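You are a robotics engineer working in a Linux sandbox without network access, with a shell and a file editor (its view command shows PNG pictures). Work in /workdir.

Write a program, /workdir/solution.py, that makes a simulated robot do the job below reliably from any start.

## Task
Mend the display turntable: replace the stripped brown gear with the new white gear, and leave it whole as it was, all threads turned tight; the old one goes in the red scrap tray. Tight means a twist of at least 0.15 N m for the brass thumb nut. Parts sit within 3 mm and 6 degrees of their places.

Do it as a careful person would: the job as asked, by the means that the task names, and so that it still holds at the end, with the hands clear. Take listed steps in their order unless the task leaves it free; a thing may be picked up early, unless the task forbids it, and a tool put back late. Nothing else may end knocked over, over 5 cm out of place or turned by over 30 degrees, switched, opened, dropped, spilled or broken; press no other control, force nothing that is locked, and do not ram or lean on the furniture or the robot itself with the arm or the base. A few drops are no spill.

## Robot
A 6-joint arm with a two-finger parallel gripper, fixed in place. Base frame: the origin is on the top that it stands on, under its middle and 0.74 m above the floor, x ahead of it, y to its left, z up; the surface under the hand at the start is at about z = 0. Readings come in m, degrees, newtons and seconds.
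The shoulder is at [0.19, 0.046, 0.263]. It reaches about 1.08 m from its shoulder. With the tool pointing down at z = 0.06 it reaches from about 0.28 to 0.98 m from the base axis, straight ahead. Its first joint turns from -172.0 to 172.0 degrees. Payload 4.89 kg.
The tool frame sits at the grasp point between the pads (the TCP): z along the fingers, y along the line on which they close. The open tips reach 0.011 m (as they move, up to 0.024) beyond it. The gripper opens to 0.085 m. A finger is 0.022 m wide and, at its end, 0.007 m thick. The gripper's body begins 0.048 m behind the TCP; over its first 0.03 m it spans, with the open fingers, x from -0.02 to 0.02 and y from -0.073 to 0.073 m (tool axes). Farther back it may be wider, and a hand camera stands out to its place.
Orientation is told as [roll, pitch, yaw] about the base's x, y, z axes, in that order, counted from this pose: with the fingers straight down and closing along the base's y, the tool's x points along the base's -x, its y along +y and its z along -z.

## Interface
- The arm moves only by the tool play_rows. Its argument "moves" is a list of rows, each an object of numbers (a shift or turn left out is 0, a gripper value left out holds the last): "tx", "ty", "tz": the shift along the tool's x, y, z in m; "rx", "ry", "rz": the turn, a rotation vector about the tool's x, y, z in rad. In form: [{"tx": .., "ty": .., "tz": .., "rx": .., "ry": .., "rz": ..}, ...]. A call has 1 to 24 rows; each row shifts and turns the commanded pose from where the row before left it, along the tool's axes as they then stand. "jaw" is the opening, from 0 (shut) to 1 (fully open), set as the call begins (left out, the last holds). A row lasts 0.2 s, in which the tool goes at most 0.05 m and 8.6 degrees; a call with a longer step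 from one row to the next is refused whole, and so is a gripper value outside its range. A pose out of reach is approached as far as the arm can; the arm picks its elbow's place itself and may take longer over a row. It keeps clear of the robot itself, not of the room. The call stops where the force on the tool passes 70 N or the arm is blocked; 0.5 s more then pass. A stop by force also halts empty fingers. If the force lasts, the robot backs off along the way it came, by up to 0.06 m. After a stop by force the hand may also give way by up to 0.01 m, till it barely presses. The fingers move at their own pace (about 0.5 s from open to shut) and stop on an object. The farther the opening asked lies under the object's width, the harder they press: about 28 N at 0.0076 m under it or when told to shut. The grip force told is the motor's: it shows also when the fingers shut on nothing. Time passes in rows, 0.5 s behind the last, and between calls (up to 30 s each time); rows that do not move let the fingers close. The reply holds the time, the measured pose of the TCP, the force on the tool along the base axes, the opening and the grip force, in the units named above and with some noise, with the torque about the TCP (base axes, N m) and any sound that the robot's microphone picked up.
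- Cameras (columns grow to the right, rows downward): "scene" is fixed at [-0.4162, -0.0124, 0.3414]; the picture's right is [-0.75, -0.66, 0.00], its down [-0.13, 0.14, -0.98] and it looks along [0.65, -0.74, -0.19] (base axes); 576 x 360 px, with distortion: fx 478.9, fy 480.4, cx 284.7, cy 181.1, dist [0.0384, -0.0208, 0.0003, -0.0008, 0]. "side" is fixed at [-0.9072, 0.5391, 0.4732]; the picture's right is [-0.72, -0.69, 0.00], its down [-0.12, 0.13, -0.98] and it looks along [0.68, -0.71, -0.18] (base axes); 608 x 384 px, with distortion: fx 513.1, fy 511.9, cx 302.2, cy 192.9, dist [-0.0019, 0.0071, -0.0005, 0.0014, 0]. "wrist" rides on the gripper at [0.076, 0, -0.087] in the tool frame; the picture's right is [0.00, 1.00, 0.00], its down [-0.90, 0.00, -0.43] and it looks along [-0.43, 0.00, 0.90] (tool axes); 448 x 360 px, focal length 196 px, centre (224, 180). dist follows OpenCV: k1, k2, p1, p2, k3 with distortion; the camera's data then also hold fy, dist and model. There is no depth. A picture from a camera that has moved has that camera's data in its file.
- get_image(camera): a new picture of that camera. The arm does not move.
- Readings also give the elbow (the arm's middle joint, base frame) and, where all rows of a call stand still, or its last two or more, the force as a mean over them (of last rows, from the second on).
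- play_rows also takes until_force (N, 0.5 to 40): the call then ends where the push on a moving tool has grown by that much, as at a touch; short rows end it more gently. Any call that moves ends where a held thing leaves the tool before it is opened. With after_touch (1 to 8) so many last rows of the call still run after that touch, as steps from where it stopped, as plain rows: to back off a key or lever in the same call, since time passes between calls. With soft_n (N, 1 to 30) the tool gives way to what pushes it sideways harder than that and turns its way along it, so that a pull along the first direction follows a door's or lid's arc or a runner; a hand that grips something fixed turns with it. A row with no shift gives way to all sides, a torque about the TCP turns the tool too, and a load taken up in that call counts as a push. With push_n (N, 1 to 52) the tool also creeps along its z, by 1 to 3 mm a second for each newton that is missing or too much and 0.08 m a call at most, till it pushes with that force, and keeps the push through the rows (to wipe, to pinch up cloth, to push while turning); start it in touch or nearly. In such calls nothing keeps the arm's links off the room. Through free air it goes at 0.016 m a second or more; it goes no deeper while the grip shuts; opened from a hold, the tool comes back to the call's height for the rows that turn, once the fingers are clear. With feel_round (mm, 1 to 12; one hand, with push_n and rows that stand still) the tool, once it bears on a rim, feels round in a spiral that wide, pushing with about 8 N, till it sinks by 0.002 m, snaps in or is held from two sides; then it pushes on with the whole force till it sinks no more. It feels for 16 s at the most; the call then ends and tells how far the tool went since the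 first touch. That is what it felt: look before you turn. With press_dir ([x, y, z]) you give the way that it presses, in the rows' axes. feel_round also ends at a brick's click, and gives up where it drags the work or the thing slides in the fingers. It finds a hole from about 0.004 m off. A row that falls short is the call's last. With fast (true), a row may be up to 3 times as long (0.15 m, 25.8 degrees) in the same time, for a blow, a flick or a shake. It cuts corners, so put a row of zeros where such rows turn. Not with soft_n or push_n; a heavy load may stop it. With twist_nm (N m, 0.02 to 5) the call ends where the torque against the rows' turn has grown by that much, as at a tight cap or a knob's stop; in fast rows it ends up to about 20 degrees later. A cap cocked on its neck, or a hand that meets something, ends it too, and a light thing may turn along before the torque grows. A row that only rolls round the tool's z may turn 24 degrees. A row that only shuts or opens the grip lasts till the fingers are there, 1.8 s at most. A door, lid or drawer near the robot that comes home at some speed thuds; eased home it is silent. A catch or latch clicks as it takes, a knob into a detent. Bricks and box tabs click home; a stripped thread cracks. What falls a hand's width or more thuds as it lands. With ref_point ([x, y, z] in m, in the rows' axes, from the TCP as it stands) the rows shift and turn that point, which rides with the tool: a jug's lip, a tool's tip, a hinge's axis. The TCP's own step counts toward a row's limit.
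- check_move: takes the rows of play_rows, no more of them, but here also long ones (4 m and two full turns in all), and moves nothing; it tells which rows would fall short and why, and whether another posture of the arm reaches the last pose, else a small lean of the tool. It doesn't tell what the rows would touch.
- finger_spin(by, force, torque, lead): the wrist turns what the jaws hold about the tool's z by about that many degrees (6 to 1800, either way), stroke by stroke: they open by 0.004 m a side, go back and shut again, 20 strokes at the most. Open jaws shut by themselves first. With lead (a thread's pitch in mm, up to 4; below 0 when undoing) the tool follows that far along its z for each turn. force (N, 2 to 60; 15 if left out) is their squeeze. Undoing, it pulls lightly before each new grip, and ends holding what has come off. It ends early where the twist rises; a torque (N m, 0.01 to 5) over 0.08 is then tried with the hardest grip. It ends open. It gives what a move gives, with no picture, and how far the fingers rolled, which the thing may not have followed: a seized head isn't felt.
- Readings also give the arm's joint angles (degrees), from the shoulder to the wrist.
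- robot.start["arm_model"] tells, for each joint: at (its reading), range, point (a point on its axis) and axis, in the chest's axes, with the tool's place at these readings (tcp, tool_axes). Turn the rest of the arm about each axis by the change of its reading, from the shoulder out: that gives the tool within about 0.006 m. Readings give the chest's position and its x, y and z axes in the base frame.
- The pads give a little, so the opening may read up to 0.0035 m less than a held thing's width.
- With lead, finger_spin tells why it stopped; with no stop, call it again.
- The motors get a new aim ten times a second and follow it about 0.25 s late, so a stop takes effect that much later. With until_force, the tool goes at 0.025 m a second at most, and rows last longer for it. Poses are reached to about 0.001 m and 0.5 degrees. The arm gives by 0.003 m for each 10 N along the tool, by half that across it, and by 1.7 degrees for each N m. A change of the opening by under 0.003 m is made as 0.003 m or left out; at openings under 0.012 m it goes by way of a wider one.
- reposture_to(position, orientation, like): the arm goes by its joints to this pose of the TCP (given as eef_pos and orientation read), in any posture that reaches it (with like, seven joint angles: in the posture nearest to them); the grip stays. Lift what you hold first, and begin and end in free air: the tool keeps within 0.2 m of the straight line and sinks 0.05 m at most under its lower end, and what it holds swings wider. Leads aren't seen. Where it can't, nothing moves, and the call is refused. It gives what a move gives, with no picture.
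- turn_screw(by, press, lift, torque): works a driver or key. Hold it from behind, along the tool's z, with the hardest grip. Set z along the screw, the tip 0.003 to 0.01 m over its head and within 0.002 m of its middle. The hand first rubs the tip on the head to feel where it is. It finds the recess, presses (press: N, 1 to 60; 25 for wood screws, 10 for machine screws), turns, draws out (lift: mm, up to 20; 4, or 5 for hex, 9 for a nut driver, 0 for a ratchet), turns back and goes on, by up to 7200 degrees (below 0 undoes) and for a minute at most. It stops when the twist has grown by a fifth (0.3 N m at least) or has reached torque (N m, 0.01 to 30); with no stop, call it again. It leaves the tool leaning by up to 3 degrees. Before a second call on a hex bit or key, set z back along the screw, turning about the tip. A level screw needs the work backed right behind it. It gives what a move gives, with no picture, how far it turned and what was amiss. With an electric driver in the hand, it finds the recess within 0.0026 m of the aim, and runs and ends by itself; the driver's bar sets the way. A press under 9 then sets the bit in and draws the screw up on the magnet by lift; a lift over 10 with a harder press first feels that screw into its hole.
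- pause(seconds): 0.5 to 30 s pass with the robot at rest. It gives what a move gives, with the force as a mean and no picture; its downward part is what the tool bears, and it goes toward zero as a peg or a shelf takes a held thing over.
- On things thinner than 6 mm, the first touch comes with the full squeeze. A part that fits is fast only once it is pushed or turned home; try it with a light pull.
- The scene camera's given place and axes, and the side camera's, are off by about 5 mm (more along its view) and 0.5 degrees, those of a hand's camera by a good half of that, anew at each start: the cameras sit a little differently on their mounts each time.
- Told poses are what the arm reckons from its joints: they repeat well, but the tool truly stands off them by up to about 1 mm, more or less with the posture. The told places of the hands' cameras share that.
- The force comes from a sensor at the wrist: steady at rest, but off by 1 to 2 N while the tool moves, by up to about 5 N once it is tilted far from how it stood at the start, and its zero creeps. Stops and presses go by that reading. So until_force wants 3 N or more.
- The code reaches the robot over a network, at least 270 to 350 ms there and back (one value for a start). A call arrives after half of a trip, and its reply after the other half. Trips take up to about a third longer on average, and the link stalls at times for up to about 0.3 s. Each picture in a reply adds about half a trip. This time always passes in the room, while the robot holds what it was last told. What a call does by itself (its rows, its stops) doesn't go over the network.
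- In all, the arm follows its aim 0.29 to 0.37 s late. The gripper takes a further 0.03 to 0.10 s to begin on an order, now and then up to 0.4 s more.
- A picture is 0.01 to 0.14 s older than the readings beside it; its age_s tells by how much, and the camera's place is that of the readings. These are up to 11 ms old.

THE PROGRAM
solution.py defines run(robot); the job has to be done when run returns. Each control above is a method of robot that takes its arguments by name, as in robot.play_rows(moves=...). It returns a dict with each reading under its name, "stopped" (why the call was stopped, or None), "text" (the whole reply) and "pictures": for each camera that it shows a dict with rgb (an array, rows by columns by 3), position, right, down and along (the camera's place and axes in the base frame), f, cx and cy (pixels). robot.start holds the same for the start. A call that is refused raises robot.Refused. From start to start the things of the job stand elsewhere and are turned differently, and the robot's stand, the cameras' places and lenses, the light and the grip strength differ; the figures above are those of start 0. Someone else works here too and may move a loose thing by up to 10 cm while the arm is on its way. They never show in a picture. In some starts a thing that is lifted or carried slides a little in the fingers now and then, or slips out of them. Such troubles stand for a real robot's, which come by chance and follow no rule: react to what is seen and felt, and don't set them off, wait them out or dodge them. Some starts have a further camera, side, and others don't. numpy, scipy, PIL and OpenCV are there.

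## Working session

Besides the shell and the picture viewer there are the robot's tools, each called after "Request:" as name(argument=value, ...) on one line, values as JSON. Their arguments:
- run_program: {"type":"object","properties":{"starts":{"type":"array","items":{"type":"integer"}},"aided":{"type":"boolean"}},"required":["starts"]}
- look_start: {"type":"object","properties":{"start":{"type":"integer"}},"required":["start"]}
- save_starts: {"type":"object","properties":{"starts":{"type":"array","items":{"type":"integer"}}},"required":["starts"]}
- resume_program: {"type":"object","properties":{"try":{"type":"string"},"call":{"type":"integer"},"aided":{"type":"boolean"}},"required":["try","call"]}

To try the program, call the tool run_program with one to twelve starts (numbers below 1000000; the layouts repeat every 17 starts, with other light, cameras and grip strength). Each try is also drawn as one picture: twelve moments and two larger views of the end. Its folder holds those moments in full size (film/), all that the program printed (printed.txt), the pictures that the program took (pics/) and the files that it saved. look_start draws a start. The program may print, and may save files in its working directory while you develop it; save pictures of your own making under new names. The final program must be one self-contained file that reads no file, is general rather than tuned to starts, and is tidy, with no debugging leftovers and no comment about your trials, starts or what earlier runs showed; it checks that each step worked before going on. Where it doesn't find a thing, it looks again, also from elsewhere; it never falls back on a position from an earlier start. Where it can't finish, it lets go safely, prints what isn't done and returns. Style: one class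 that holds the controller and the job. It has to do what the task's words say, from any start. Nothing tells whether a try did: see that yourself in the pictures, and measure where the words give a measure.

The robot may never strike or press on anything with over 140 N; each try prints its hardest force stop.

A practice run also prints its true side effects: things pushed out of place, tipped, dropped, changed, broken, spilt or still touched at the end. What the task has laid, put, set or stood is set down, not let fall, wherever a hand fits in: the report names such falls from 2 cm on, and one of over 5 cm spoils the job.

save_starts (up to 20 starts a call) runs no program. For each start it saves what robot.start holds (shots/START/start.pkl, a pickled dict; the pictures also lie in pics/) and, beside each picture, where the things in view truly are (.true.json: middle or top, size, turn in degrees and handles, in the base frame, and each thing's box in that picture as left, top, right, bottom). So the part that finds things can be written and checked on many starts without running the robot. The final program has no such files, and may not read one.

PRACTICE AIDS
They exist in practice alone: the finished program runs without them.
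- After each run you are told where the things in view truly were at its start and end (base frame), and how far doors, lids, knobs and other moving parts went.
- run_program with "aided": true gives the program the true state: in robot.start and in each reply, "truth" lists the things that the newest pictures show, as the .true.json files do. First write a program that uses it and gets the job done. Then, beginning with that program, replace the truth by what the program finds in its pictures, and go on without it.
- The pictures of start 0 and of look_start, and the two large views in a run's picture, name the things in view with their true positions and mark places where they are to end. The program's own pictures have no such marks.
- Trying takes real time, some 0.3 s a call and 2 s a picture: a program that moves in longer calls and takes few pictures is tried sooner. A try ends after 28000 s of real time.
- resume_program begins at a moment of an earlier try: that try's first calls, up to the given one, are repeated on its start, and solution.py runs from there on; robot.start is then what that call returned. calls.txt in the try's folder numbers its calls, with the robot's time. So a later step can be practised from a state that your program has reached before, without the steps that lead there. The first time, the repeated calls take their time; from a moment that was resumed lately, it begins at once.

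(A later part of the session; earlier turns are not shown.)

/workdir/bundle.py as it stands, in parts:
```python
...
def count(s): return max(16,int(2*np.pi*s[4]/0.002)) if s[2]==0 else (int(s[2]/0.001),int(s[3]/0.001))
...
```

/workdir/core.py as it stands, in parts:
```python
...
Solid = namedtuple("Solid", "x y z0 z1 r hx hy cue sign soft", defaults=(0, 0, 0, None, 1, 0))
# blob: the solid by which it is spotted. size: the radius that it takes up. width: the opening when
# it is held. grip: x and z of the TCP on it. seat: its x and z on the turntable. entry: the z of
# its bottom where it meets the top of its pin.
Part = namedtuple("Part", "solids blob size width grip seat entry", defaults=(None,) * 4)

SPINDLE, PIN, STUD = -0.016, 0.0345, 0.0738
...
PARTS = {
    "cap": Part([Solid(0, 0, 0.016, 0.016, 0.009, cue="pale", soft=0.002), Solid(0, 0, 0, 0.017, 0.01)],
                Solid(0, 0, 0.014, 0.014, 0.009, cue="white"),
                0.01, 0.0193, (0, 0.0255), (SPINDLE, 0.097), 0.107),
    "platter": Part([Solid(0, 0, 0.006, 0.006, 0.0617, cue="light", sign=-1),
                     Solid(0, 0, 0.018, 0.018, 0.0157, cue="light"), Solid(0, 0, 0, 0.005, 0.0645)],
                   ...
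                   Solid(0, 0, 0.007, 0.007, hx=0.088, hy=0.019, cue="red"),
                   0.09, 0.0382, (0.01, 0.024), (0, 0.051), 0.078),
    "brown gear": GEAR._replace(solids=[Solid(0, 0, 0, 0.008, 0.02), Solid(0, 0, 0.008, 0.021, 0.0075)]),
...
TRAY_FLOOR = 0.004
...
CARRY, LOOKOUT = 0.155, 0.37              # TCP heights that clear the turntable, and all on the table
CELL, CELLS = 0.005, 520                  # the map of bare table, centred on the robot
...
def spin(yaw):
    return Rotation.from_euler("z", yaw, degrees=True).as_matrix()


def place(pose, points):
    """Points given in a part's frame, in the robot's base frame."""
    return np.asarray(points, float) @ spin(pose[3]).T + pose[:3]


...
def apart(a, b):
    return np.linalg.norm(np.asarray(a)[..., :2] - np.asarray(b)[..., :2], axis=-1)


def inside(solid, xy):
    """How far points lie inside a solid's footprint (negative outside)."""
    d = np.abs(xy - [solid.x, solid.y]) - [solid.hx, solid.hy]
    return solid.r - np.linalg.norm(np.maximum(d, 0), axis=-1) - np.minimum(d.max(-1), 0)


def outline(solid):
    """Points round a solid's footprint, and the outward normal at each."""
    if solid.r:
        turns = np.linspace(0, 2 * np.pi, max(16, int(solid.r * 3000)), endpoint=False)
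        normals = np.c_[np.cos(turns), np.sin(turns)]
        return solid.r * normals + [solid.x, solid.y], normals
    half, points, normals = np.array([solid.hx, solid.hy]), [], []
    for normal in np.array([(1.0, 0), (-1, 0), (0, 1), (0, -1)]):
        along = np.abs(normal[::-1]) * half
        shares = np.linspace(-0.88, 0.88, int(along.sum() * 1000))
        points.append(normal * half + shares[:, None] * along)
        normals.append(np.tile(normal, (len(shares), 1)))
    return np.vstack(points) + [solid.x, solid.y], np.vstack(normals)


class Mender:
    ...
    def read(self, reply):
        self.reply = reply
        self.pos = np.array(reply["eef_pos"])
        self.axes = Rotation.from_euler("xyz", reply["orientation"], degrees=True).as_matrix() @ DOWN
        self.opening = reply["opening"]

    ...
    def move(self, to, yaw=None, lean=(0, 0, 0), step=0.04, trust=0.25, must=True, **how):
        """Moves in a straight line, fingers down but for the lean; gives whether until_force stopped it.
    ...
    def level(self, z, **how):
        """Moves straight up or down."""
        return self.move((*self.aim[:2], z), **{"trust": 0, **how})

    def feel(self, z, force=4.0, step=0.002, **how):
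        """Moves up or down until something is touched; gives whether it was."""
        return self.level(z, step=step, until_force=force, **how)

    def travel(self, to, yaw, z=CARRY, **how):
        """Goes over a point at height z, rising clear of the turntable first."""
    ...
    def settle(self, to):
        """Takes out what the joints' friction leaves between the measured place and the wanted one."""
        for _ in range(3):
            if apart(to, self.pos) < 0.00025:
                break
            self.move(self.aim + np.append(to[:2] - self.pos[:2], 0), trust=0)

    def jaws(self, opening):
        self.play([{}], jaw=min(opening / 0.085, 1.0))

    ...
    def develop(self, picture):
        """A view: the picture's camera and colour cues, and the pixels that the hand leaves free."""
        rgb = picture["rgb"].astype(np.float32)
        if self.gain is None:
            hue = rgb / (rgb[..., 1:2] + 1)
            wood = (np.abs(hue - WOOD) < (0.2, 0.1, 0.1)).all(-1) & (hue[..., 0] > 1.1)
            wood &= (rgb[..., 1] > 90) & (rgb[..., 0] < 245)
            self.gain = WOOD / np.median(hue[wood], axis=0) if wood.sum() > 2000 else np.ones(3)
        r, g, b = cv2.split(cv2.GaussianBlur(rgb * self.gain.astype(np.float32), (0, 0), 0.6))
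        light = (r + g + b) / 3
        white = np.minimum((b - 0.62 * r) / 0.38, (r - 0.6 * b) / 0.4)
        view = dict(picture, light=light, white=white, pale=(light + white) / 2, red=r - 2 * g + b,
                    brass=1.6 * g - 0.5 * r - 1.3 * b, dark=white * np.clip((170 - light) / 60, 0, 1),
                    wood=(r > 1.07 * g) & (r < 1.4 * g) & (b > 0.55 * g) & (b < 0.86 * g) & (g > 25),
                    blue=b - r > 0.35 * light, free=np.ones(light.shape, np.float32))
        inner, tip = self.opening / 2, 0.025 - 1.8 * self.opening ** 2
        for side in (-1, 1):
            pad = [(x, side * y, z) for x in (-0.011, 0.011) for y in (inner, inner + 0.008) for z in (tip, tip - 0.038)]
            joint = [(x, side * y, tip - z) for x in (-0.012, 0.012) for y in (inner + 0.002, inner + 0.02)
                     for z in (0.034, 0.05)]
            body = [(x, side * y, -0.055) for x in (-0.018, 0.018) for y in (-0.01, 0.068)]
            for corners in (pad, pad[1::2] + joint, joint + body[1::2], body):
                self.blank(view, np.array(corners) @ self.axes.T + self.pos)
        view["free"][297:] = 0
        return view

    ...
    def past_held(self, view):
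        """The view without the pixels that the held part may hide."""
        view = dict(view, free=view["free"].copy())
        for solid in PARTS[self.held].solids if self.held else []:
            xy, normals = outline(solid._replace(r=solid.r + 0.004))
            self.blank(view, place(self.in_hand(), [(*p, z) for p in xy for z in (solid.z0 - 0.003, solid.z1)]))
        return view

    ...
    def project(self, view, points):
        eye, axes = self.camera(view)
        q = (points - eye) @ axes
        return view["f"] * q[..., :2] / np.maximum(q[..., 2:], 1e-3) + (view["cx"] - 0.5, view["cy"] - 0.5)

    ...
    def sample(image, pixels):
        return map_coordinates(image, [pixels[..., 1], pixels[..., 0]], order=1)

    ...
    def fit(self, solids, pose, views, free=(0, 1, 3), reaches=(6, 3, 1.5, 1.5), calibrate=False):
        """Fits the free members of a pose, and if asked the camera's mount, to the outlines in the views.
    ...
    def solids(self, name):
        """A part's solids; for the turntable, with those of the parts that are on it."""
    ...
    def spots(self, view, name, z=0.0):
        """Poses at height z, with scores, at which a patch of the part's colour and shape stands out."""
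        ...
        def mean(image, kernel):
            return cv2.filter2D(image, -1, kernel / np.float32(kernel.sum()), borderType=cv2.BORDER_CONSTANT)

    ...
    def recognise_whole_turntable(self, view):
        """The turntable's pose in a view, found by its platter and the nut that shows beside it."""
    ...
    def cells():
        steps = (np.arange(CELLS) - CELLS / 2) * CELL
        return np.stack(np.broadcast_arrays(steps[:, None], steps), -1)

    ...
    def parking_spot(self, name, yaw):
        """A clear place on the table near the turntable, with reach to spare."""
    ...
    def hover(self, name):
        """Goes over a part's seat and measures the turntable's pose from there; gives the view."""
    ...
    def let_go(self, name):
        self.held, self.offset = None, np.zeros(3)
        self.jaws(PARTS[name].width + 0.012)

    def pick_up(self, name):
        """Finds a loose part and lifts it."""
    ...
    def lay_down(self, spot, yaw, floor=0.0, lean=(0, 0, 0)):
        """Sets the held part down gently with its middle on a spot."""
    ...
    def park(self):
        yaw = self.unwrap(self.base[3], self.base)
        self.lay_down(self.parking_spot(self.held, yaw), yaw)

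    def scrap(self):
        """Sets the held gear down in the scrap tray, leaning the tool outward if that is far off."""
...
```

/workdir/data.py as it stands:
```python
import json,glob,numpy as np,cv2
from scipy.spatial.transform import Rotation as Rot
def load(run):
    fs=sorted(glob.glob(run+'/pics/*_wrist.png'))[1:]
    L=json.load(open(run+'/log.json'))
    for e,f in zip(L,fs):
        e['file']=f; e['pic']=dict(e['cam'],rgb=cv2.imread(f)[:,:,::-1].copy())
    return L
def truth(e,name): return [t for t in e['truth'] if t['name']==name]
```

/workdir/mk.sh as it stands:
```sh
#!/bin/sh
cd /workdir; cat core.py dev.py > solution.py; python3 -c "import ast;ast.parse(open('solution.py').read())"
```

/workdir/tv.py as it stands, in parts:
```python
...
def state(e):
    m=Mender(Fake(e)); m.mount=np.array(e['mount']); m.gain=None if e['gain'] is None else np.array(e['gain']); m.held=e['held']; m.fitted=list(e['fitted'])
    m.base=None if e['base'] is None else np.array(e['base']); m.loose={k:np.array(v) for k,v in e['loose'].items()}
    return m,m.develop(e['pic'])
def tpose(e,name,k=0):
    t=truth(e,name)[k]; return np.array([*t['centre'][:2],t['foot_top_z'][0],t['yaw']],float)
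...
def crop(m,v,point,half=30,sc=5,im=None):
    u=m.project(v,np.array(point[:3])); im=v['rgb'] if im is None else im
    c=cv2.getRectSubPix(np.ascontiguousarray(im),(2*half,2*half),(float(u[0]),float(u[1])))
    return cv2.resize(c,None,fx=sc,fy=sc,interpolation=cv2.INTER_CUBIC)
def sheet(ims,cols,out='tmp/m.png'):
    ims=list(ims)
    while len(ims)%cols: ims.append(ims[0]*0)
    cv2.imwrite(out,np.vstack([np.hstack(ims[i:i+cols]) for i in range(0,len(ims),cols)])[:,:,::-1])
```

View /workdir/tmp/m.png

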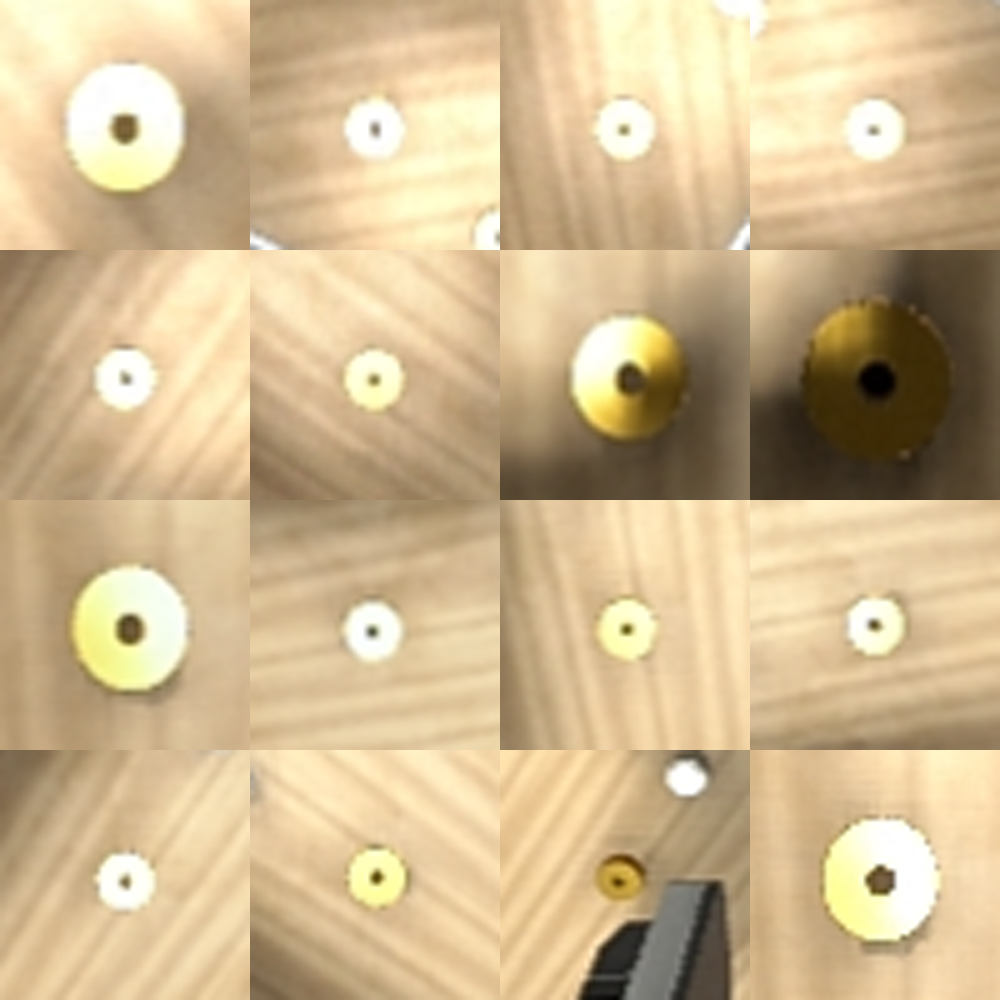

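```bash
cd /workdir && cat > t2.py <<'EOF'
from tv import *
import sys
ims=[]
for r in sys.argv[1:]:
    L=json.load(open(r+'/log.json')); b=cv2.imread(r+'/bare.png')
    b=cv2.resize(b,None,fx=2,fy=2,interpolation=cv2.INTER_NEAREST)//2
    P=lambda p:(int((p[1]/CELL+CELLS/2)*2),int((p[0]/CELL+CELLS/2)*2))
    seen={}
    for e in L:
        for k,v in e['loose'].items(): seen[k]=v
    for k,v in seen.items(): cv2.circle(b,P(v),int(PARTS[k].size/CELL*2),(255,255,0),1)
    base=np.array(L[-1]['base']); cv2.polylines(b,[np.array([P(p) for p in place(base,[(.1,.07,0),(-.1,.07,0),(-.1,-.07,0),(.1,-.07,0)])])],True,(0,255,0))
    tt={}
    for e in L[:6]:
        for t in e['truth']:
            if 'centre' in t: tt[t['name']]=t
    for k,t in tt.items():
        if 'leaflet' in k or 'shirt' in k.lower() or 'tray' in k: cv2.putText(b,k[:10],P(t['centre']),0,.4,(255,0,0))
    cv2.circle(b,P((0,0)),5,(255,0,255),-1)
    c=P(base); c=(np.clip(c[0],250,790),np.clip(c[1],250,790)); ims.append(b[c[1]-250:c[1]+250,c[0]-250:c[0]+250])
sheet(ims,3)
EOF
python3 t2.py runs/015_start1 runs/015_start4 runs/015_start8
```

```text
(no output)
```

View /workdir/tmp/m.png

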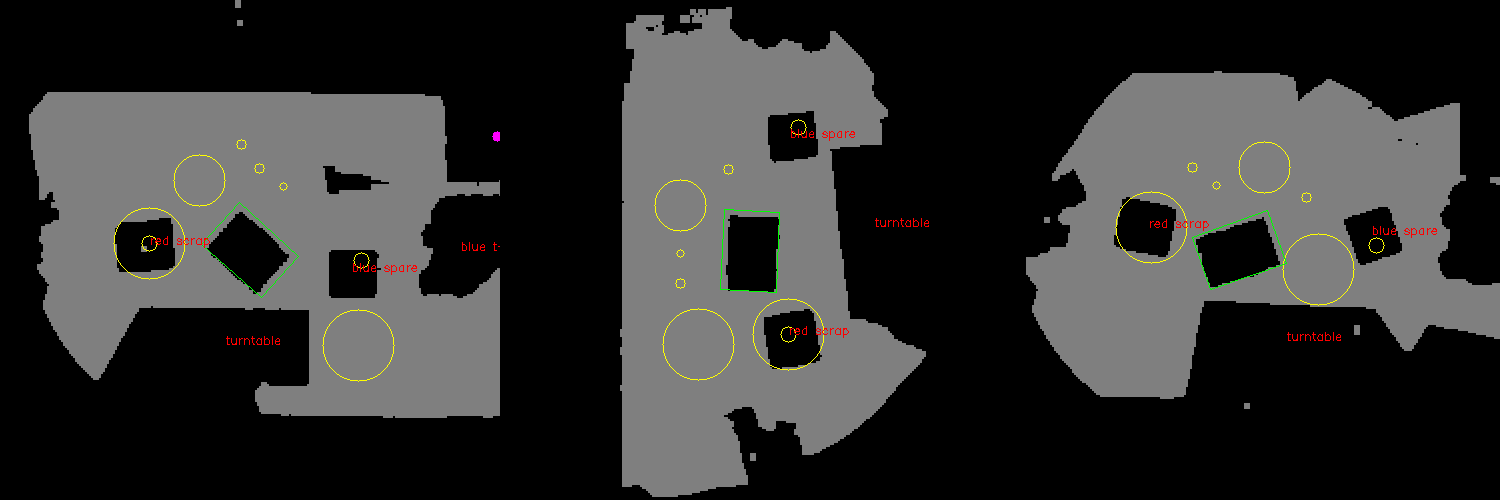

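```bash
cd /workdir && cp core.py tmp/core_v1.py && python3 - <<'EOF'
import re
s=open('core.py').read()
def rep(a,b,n=1):
    global s
    assert s.count(a)==n,(a,s.count(a))
    s=s.replace(a,b)
# part table: spine
rep('''# blob: the solid by which it is spotted. size: the radius that it takes up. width: the opening when
# it is held. grip: x and z of the TCP on it. seat: its x and z on the turntable. entry: the z of
# its bottom where it meets the top of its pin.
Part = namedtuple("Part", "solids blob size width grip seat entry", defaults=(None,) * 4)''',
'''# blob: the solid by which it is spotted. size: the radius that it takes up round each x of its spine.
# width: the opening when it is held. grip: x and z of the TCP on it. seat: its x and z on the
# turntable. entry: the z of its bottom where it meets the top of its pin.
Part = namedtuple("Part", "solids blob size width grip seat entry spine", defaults=(None,) * 4 + ((0,),))''')
rep("0.09, 0.0382, (0.01, 0.024), (0, 0.051), 0.078),","0.025, 0.0382, (0.01, 0.024), (0, 0.051), 0.078, (-0.07, 0, 0.07)),")
rep("int(along.sum() * 1000))","int(150 * along.sum() ** 0.5))")
# glare
rep('''brass=1.6 * g - 0.5 * r - 1.3 * b, dark''','''brass=np.maximum(1.6 * g - 0.5 * r - 1.3 * b, glare), dark''')
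rep('''        view = dict(picture, light''','''        glare = np.clip(8 * (rgb[..., :2].min(-1) - 236), 0, None) - 50
        glare = cv2.GaussianBlur(np.where(glare > -50, glare + 50, -50).astype(np.float32), (0, 0), 0.6)
        view = dict(picture, light''')
open('core.py','w').write(s)
EOF
cat > t1.py <<'EOF'
from tv import *
ims=[]
for s in (1,4):
    L=load('runs/015_start%d'%s)
    for i,e in enumerate(L):
        if e['step'] and e['step'].startswith('put_on') and 'nut' in e['step'] and not e['held'] and len(ims)<(16 if s==1 else 32):
            m,v=state(e); n=e['step'][7:]; p=m.loose[n]
            u=m.project(v,p[:3]+[0,0,.014]).round().astype(int)
            if i in (22,24,21): print(v['rgb'][u[1],u[0]-16:u[0]+17:2].T, v['brass'][u[1],u[0]-16:u[0]+17:2].round())
            ims.append(crop(m,v,p+[0,0,.007,0],25,3))
            ims.append(crop(m,v,p+[0,0,.007,0],25,3,np.uint8(np.clip(np.dstack([v['brass']]*3)+80,0,255))))
            print(s,i,[(round(apart(a,p),3),round(b,2)) for a,b in m.spots(v,n)], m.fit(m.solids(n),p,[v],(0,1))[1])
sheet(ims,8)
EOF
python3 t1.py
```

```text
[[252 240 217 255 255 254 255 129 130 139 255 252 254 255 173 169 173]
 [217 204 195 255 255 254 255 108 104 120 255 253 255 255 158 143 145]
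 [172 159 166 251 254 252 236  60  66  69 231 245 247 247 135 112 113]] [ -6.  -5. -16. 151. 149. 141. 122.  22.  18.  24. 136. 141. 142. 148. -16.  -4.  -3.]
1 22 [(np.float64(0.001), 0.62)] 1.0
1 23 [(np.float64(0.001), 0.44), (np.float64(0.487), 0.33)] 1.0
[[219 246 235 232 238 255 255 255 172 255 254 239 254 255 255 250 255]
 [188 217 201 197 206 246 255 255 161 255 251 217 226 241 235 228 243]
 [149 174 159 156 161 203 247 232 115 242 243 184 183 194 186 181 193]] [ -8.  -8.  -7.  -7.  -3.  59. 152. 123.   7. 149. 134. -16.  -8.  29.   1.   1.  48.]
1 24 [(np.float64(0.003), 0.55), (np.float64(0.573), 0.25), (np.float64(0.425), 0.22)] 1.0
1 25 [(np.float64(0.003), 0.64)] 1.0
1 26 [(np.float64(0.001), 0.77), (np.float64(0.077), 0.52), (np.float64(0.15), 0.38)] 1.0
1 27 [(np.float64(0.001), 0.69), (np.float64(0.074), 0.46), (np.float64(0.485), 0.34), (np.float64(0.148), 0.34)] 0.7115384615384616
[[207 194 180 255 255 255 255 242  82  84 147 127 113 105  79  92  98]
 [179 166 153 255 255 255 255 229  64  67 124  96  84  79  59  77  82]
 [137 127 113 224 234 230 219 173  34  38  63  24  20  21  20  54  60]] [ -2.  -2.   4. 118. 152. 149. 149.  12.  19.  18.  42.  57.  51.  44.  26.   4.   1.]
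4 21 [(np.float64(0.0), 0.74)] 0.9423076923076923
[[108  58  63  68  70  69  55   4   3   2  44  62  61  61  62  58  71]
 [ 92  42  45  51  50  50  41   0   1   0  32  44  43  45  45  43  56]
 [ 70   9   6   9   9  10  12   0   2   0   8   9   7   7   7  11  35]] [ 2. 25. 33. 34. 33. 32. 19. -1. -1. -1. 16. 28. 29. 31. 30. 23.  8.]
4 22 [(np.float64(0.003), 0.67), (np.float64(0.052), 0.29)] 0.9230769230769231
[[187 178 176 224 248 247 245 248  99 108 214 248 246 245 255 217 216]
 [160 151 150 204 246 249 250 245  83  87 202 254 255 252 255 195 191]
 [124 116 107 116 140 149 157 165  47  53 153 233 239 242 242 158 153]] [ -5.  -3.  10.  55.  79.  85.  85.  61.  23.  16.   6. 102.  76.  77. 109. -10.  -9.]
4 24 [(np.float64(0.002), 0.54), (np.float64(0.073), 0.35)] 0.9615384615384616
4 25 [(np.float64(0.002), 0.67), (np.float64(0.076), 0.39), (np.float64(0.341), 0.33), (np.float64(0.532), 0.24)] 1.0
4 26 [(np.float64(0.003), 0.79), (np.float64(0.074), 0.54), (np.float64(0.342), 0.27), (np.float64(0.099), 0.27)] 1.0
4 27 [(np.float64(0.001), 0.76), (np.float64(0.077), 0.56), (np.float64(0.342), 0.26), (np.float64(0.334), 0.23)] 1.0
4 28 [(np.float64(0.002), 0.77), (np.float64(0.075), 0.55), (np.float64(0.532), 0.25), (np.float64(0.341), 0.24)] 1.0
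4 29 [(np.float64(0.002), 0.81), (np.float64(0.074), 0.54), (np.float64(0.095), 0.3), (np.float64(0.527), 0.29)] 1.0
4 30 [(np.float64(0.004), 0.59), (np.float64(0.07), 0.41), (np.float64(0.312), 0.28), (np.float64(0.211), 0.25)] 0.75
4 31 [(np.float64(0.0), 0.79), (np.float64(0.077), 0.37), (np.float64(0.043), 0.23)] 1.0
```

View /workdir/tmp/m.png

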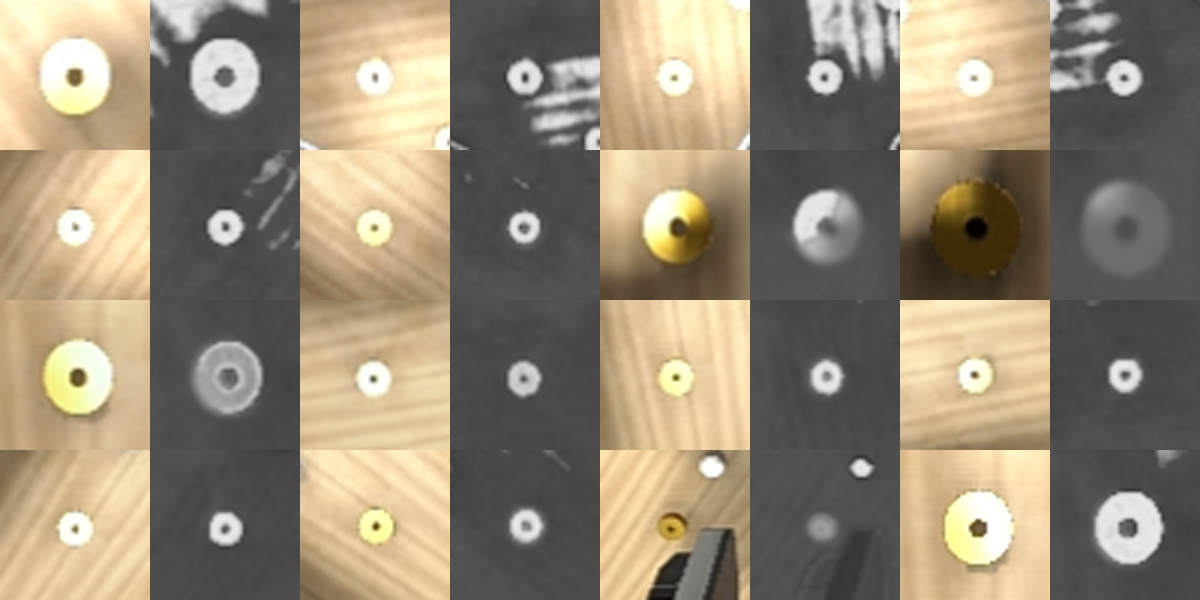

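```bash
cd /workdir && cat > ed.py <<'EOF'
class Ed:
    def __init__(s,f='core.py'): s.f=f; s.s=open(f).read()
    def rep(s,a,b,n=1):
        assert s.s.count(a)==n,(a,s.s.count(a)); s.s=s.s.replace(a,b)
    def method(s,name,text):
        """replace a whole method (with decorator)"""
        import re
        m=re.search(r'^(    @staticmethod\n)?    def %s\(.*?(?=^    @|^    def |^    # ----|^\ndef |\Z)'%name,s.s,re.S|re.M)
        assert m,name
        s.s=s.s[:m.start()]+(text.strip('\n')+'\n\n' if text.strip() else '')+s.s[m.end():]
    def save(s): open(s.f,'w').write(s.s)
EOF
python3 - <<'EOF'
from ed import Ed
e=Ed()
e.rep('''        glare = np.clip(8 * (rgb[..., :2].min(-1) - 236), 0, None) - 50
        glare = cv2.GaussianBlur(np.where(glare > -50, glare + 50, -50).astype(np.float32), (0, 0), 0.6)
''','''        glare = cv2.GaussianBlur(np.clip(rgb[..., :2].min(-1) - 244, 0, 6) / 6, (0, 0), 0.6)
''')
e.rep("brass=np.maximum(1.6 * g - 0.5 * r - 1.3 * b, glare), dark=white * np.clip((170 - light) / 60, 0, 1),",
"brass=(1.6 * g - 0.5 * r - 1.3 * b) * (1 - glare) + 130 * glare,\n                    dark=white * np.clip((170 - light) / 60, 0, 1),")
e.method('settle','')
e.rep("        self.settle(point)\n","",2)
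e.method('recognise','''
    def recognise(self, view, name, near=None):
        """The pose of a loose thing in a view, or None. Of look-alikes it is the one nearest to near."""
        part, view = PARTS[name], self.past_held(view)
        others = [pose for other, pose in self.loose.items() if PARTS[other].blob != part.blob]
        found = []
        for spot, score in self.spots(view, name):
            if any(apart(spot, pose) < 0.015 for pose in others):
                continue
            if part.size < 0.03:
                ring = [(*xy, 0) for xy in outline(Solid(0, 0, 0, 0, part.size + 0.006))[0]]
                in_tray = self.sample(np.float32(view["blue"]), self.project(view, place(spot, ring))).mean() > 0.4
                spot[2] = TRAY_FLOOR * in_tray
            starts = [spot, spot + (0, 0, 0, 180)] if len(part.spine) > 1 else [spot]
            if near is not None and apart(spot, near) < 0.015:
                starts.append(np.array([*near[:2], spot[2], near[3]]))
            for start in starts:
                pose, share = self.fit(self.solids(name), start, [view], (0, 1) if part.blob.r else (0, 1, 3))
                if share > 0.4 and score * share > 0.24:
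                    found.append((score * share - (0 if near is None else apart(pose, near)), pose))
        return max(found, key=lambda f: f[0])[1] if found else None
''')
e.rep('''            nuts = np.array([place((*spot[:2], 0, yaw), (STUD - SPINDLE + 0.004, 0, 0.073)) for yaw in yaws])
            brass = self.sample(cv2.GaussianBlur(view["brass"], (0, 0), 2) * view["free"], self.project(view, nuts))
            yaw = yaws[brass.argmax()]
''','''            rim = [(x - SPINDLE, y, 0.059) for x in (0.06, 0.07, 0.08, 0.085) for y in (-0.016, -0.013, 0.013, 0.016)]
            rims = self.project(view, np.array([place((*spot[:2], 0, yaw), rim) for yaw in yaws]))
            yaw = yaws[self.sample(view["red"] * view["free"], rims).sum(1).argmax()]
''')
e.rep("found by its platter and the nut that shows beside it","found by its platter and the bridge's end that shows beside it")
e.method('room','''
    def room(self, points, past_turntable=False):
        """The distance from points to the nearest thing on the table or to its edge."""
        def off_turntable(xy):
            return -inside(PARTS["turntable"].blob, (xy - self.base[:2]) @ spin(self.base[3])[:2, :2])

        bare = self.bare if self.base is None else self.bare | (off_turntable(self.cells()) < 0.04)
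        bare = cv2.morphologyEx(bare, cv2.MORPH_CLOSE, np.ones((3, 3)))
        points = np.asarray(points)[..., :2]
        index = np.clip(np.round(points / CELL + CELLS / 2).astype(int), 0, CELLS - 1)
        room = CELL * cv2.distanceTransform(bare, cv2.DIST_L2, 5)[index[..., 0], index[..., 1]]
        return room if past_turntable or self.base is None else np.minimum(room, off_turntable(points))
''')
e.rep('''        size = PARTS[name].size
        grid = self.cells()[::3, ::3].reshape(-1, 2)
        grid = grid[apart(grid, self.base) < 0.45]
        lack = np.maximum(max(size + 0.04, 0.1) - self.room(grid), 0)
        for other, pose in self.loose.items():
            if other != name:
                lack += np.maximum(size + PARTS[other].size + 0.045 - apart(grid, pose), 0)
''','''        part = PARTS[name]
        grid = self.cells()[::3, ::3].reshape(-1, 2)
        grid = grid[apart(grid, self.base) < 0.45]
        spine = grid + np.outer(part.spine, spin(yaw)[:2, 0])[:, None]
        way = np.linspace(self.base[:2], grid, 6)[2:]
        lack = (np.maximum(0.1 - self.room(grid), 0) + np.maximum(part.size + 0.04 - self.room(spine).min(0), 0)
                + np.maximum(0.085 - self.room(way, past_turntable=True).min(0), 0))
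        for other, pose in self.loose.items():
            if other != name:
                gaps = [apart(spine, place(pose, (x, 0, 0))).min(0) for x in PARTS[other].spine]
                lack += np.maximum(part.size + PARTS[other].size + 0.04 - np.min(gaps, 0), 0)
''')
e.rep("self.travel(place((*guess[:3], yaw), (0.065, 0, 0)), yaw, z, must=False)","self.travel(place((*guess[:3], yaw), (0.03 if name == \"bridge\" else 0.06, 0, 0)), yaw, z, must=False)")
e.rep("0.13 if name == \"bridge\" else 0.1","CARRY if name == \"bridge\" else 0.1")
e.rep('''                return self.lay_down(spot - 0.03 * np.sin(np.radians(angle)) * outward, yaw, TRAY_FLOOR, lean)
''','''                self.lay_down(spot - 0.03 * np.sin(np.radians(angle)) * outward, yaw, TRAY_FLOOR, lean)
                self.level(CARRY, lean=lean)
                self.move(self.aim - 0.004 * angle * outward, lean=lean)
                return
''')
e.method('run','''
    def recover(self):
        """After a failed step: lays down what is still held, and gets the hand clear."""
        if self.held in self.fitted or not self.held:
            self.held = None
            self.jaws(min(self.opening + 0.012, 0.085))
        if self.aim[2] < CARRY - 0.01 and self.feel(CARRY, 12, 0.005) and self.held:
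            self.let_go(self.held)
            self.level(CARRY)
        if self.held:
            self.park()

    def attempt(self, step, *what):
        for tries in range(4):
            try:
                if tries:
                    self.recover()
                return step(*what)
            except RuntimeError as trouble:
                print(f"Trouble: {trouble}.")
        raise RuntimeError("gave up")

    def run(self):
        self.attempt(self.survey)
        for name in ("cap", "platter", "near nut", "far nut", "bridge", "brown gear"):
            self.attempt(self.take_off, name)
        for name in ("white gear", "bridge", "far nut", "near nut", "platter", "cap"):
            self.attempt(self.put_on, name)
        self.level(0.25)
''')
e.rep('''        part = PARTS[name]
        self.hover(name)
''','''        part = PARTS[name]
        if name not in self.fitted:
            self.pick_up(name)
            return self.scrap() if name == "brown gear" else self.park()
        self.hover(name)
''')
e.save()
EOF
grep -n "^def run" -B4 core.py; python3 t1.py | grep -v '^ *\[' | cut -c1-150 | tail -8; cat > t3.py <<'EOF'
from tv import *
for s in (1,4,8):
    L=load('runs/015_start%d'%s)
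    for i,e in enumerate(L):
        m,v=state(e)
        if i<4:
            p=m.recognise_whole_turntable(v); t=truth(e,'turntable base')
            print(s,i,None if p is None else (p-tpose(e,'turntable base'))*U if t else p)
        if e['step']=='put_on bridge' and not e['held']:
            p=m.recognise(v,'bridge',m.loose['bridge']); t=[t for t in e['truth'] if 'bridge' in t['name']][0]
            print('bridge',p*U,t['centre'],t['yaw'])
    m.loose={k:v for k,v in m.loose.items() if k in('white gear','scrap tray')}
    m.bare=np.uint8(cv2.imread('runs/015_start%d/bare.png'%s,0)>0); m.reaches=lambda *a:True
    for n in ("cap", "platter", "near nut", "far nut", "bridge"):
        m.loose[n]=np.array([*m.parking_spot(n,m.base[3]),0,m.base[3]]); print(n,m.loose[n])
EOF
python3 t3.py
```

```text
775-            self.attempt(self.put_on, name)
776-        self.level(0.25)
777-
778-
779:def run(robot):
4 24 [(np.float64(0.002), 0.47), (np.float64(0.073), 0.33)] 1.0
4 25 [(np.float64(0.002), 0.64), (np.float64(0.341), 0.33), (np.float64(0.076), 0.32), (np.float64(0.532), 0.24)] 1.0
4 26 [(np.float64(0.003), 0.73), (np.float64(0.074), 0.47), (np.float64(0.342), 0.27)] 1.0
4 27 [(np.float64(0.001), 0.68), (np.float64(0.074), 0.48), (np.float64(0.342), 0.26), (np.float64(0.334), 0.23)] 1.0
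4 28 [(np.float64(0.002), 0.68), (np.float64(0.075), 0.47), (np.float64(0.532), 0.25), (np.float64(0.341), 0.24)] 1.0
4 29 [(np.float64(0.002), 0.78), (np.float64(0.074), 0.48), (np.float64(0.527), 0.29), (np.float64(0.341), 0.27)] 1.0
4 30 [(np.float64(0.004), 0.59), (np.float64(0.07), 0.36), (np.float64(0.312), 0.25), (np.float64(0.211), 0.25)] 0.75
4 31 [(np.float64(0.0), 0.72), (np.float64(0.075), 0.33), (np.float64(0.043), 0.21)] 1.0
1 0 None
1 1 [ -2.68  -3.06   0.   359.53]
1 2 [ -0.05   0.26   0.   360.27]
1 3 [ -3.08   3.37   0.   344.13]
bridge [ 530.   -339.64    0.   -131.93] [0.53, -0.34, 0.01] -132.0
bridge [ 529.95 -339.25    0.    228.1 ] [0.53, -0.34, 0.01] -132.0
cap [  0.12  -0.54   0.   228.11]
platter [  0.11  -0.74   0.   228.11]
near nut [  0.08  -0.59   0.   228.11]
far nut [  0.05  -0.54   0.   228.11]
bridge [  0.01  -0.93   0.   228.11]
4 0 [  3.9    1.07   0.   350.86]
4 1 [3.64 3.15 0.   0.13]
4 2 [  3.03  -2.64   0.   360.11]
4 3 [ -3.04  -1.54   0.   360.15]
bridge [890.11  81.67   0.    -2.48] [0.889, 0.08, 0.01] -2.0
bridge [890.19  81.66   0.    -2.45] [0.889, 0.08, 0.01] -2.0
cap [ 0.67  0.04  0.   -2.23]
platter [ 0.55  0.04  0.   -2.23]
near nut [ 0.74  0.04  0.   -2.23]
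far nut [ 0.86  0.14  0.   -2.23]
bridge [ 0.41  0.15  0.   -2.23]
8 0 [  1.61  -3.11   0.   360.25]
8 1 [  1.3   -2.31   0.   360.25]
8 2 [ -2.95  -1.49   0.   360.31]
8 3 [ -2.22   2.74   0.   360.26]
cap [  0.17  -0.76   0.   289.3 ]
platter [  0.12  -0.64   0.   289.3 ]
near nut [  0.2   -0.54   0.   289.3 ]
far nut [  0.12  -0.81   0.   289.3 ]
bridge [  0.46  -0.93   0.   289.3 ]
```

```bash
cd /workdir && python3 - <<'EOF'
from ed import Ed
e=Ed()
e.method('recognise_whole_turntable','''
    def recognise_whole_turntable(self, view):
        """The turntable's pose in a view, found by its platter and the bridge's end that shows beside it."""
        platter, yaws = PARTS["platter"], np.arange(0, 360, 3)
        end = [(x - SPINDLE, y, 0.059) for x in (0.06, 0.07, 0.08, 0.085) for y in (-0.016, -0.013, 0.013, 0.016)]
        for spot, score in self.spots(view, "platter", platter.seat[1]):
            spot, share = self.fit(platter.solids, spot, [view], (0, 1))
            if score < 0.4 or share < 0.4:
                continue
            ends = self.project(view, np.array([place((*spot[:2], 0, yaw), end) for yaw in yaws]))
            reddest = yaws[self.sample(view["red"] * view["free"], ends).sum(1).argmax()]
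            starts = [np.append(place((*spot[:2], 0, yaw), (-SPINDLE, 0, 0)), yaw)
                      for yaw in reddest + np.arange(-16, 17, 8)]
            pose, share = max((self.fit(self.solids("turntable"), start, [view]) for start in starts), key=lambda f: f[1])
            if share > 0.6:
                return pose
        return None
''')
e.save()
EOF
python3 t3.py | grep '^[0-9]'; ./mk.sh
```

```text
1 0 None
1 1 [ -2.68  -3.06   0.   359.53]
1 2 [ -0.05   0.27   0.   360.27]
1 3 [ -0.31  -0.08   0.   360.17]
4 0 [  4.15   3.45   0.   360.1 ]
4 1 [3.64 3.15 0.   0.13]
4 2 [  3.03  -2.64   0.   360.11]
4 3 [ -3.04  -1.54   0.   360.15]
8 0 [  1.61  -3.11   0.   360.25]
8 1 [  1.3   -2.31   0.   360.25]
8 2 [ -2.95  -1.49   0.   360.31]
8 3 [ -2.22   2.75   0.   360.26]
```

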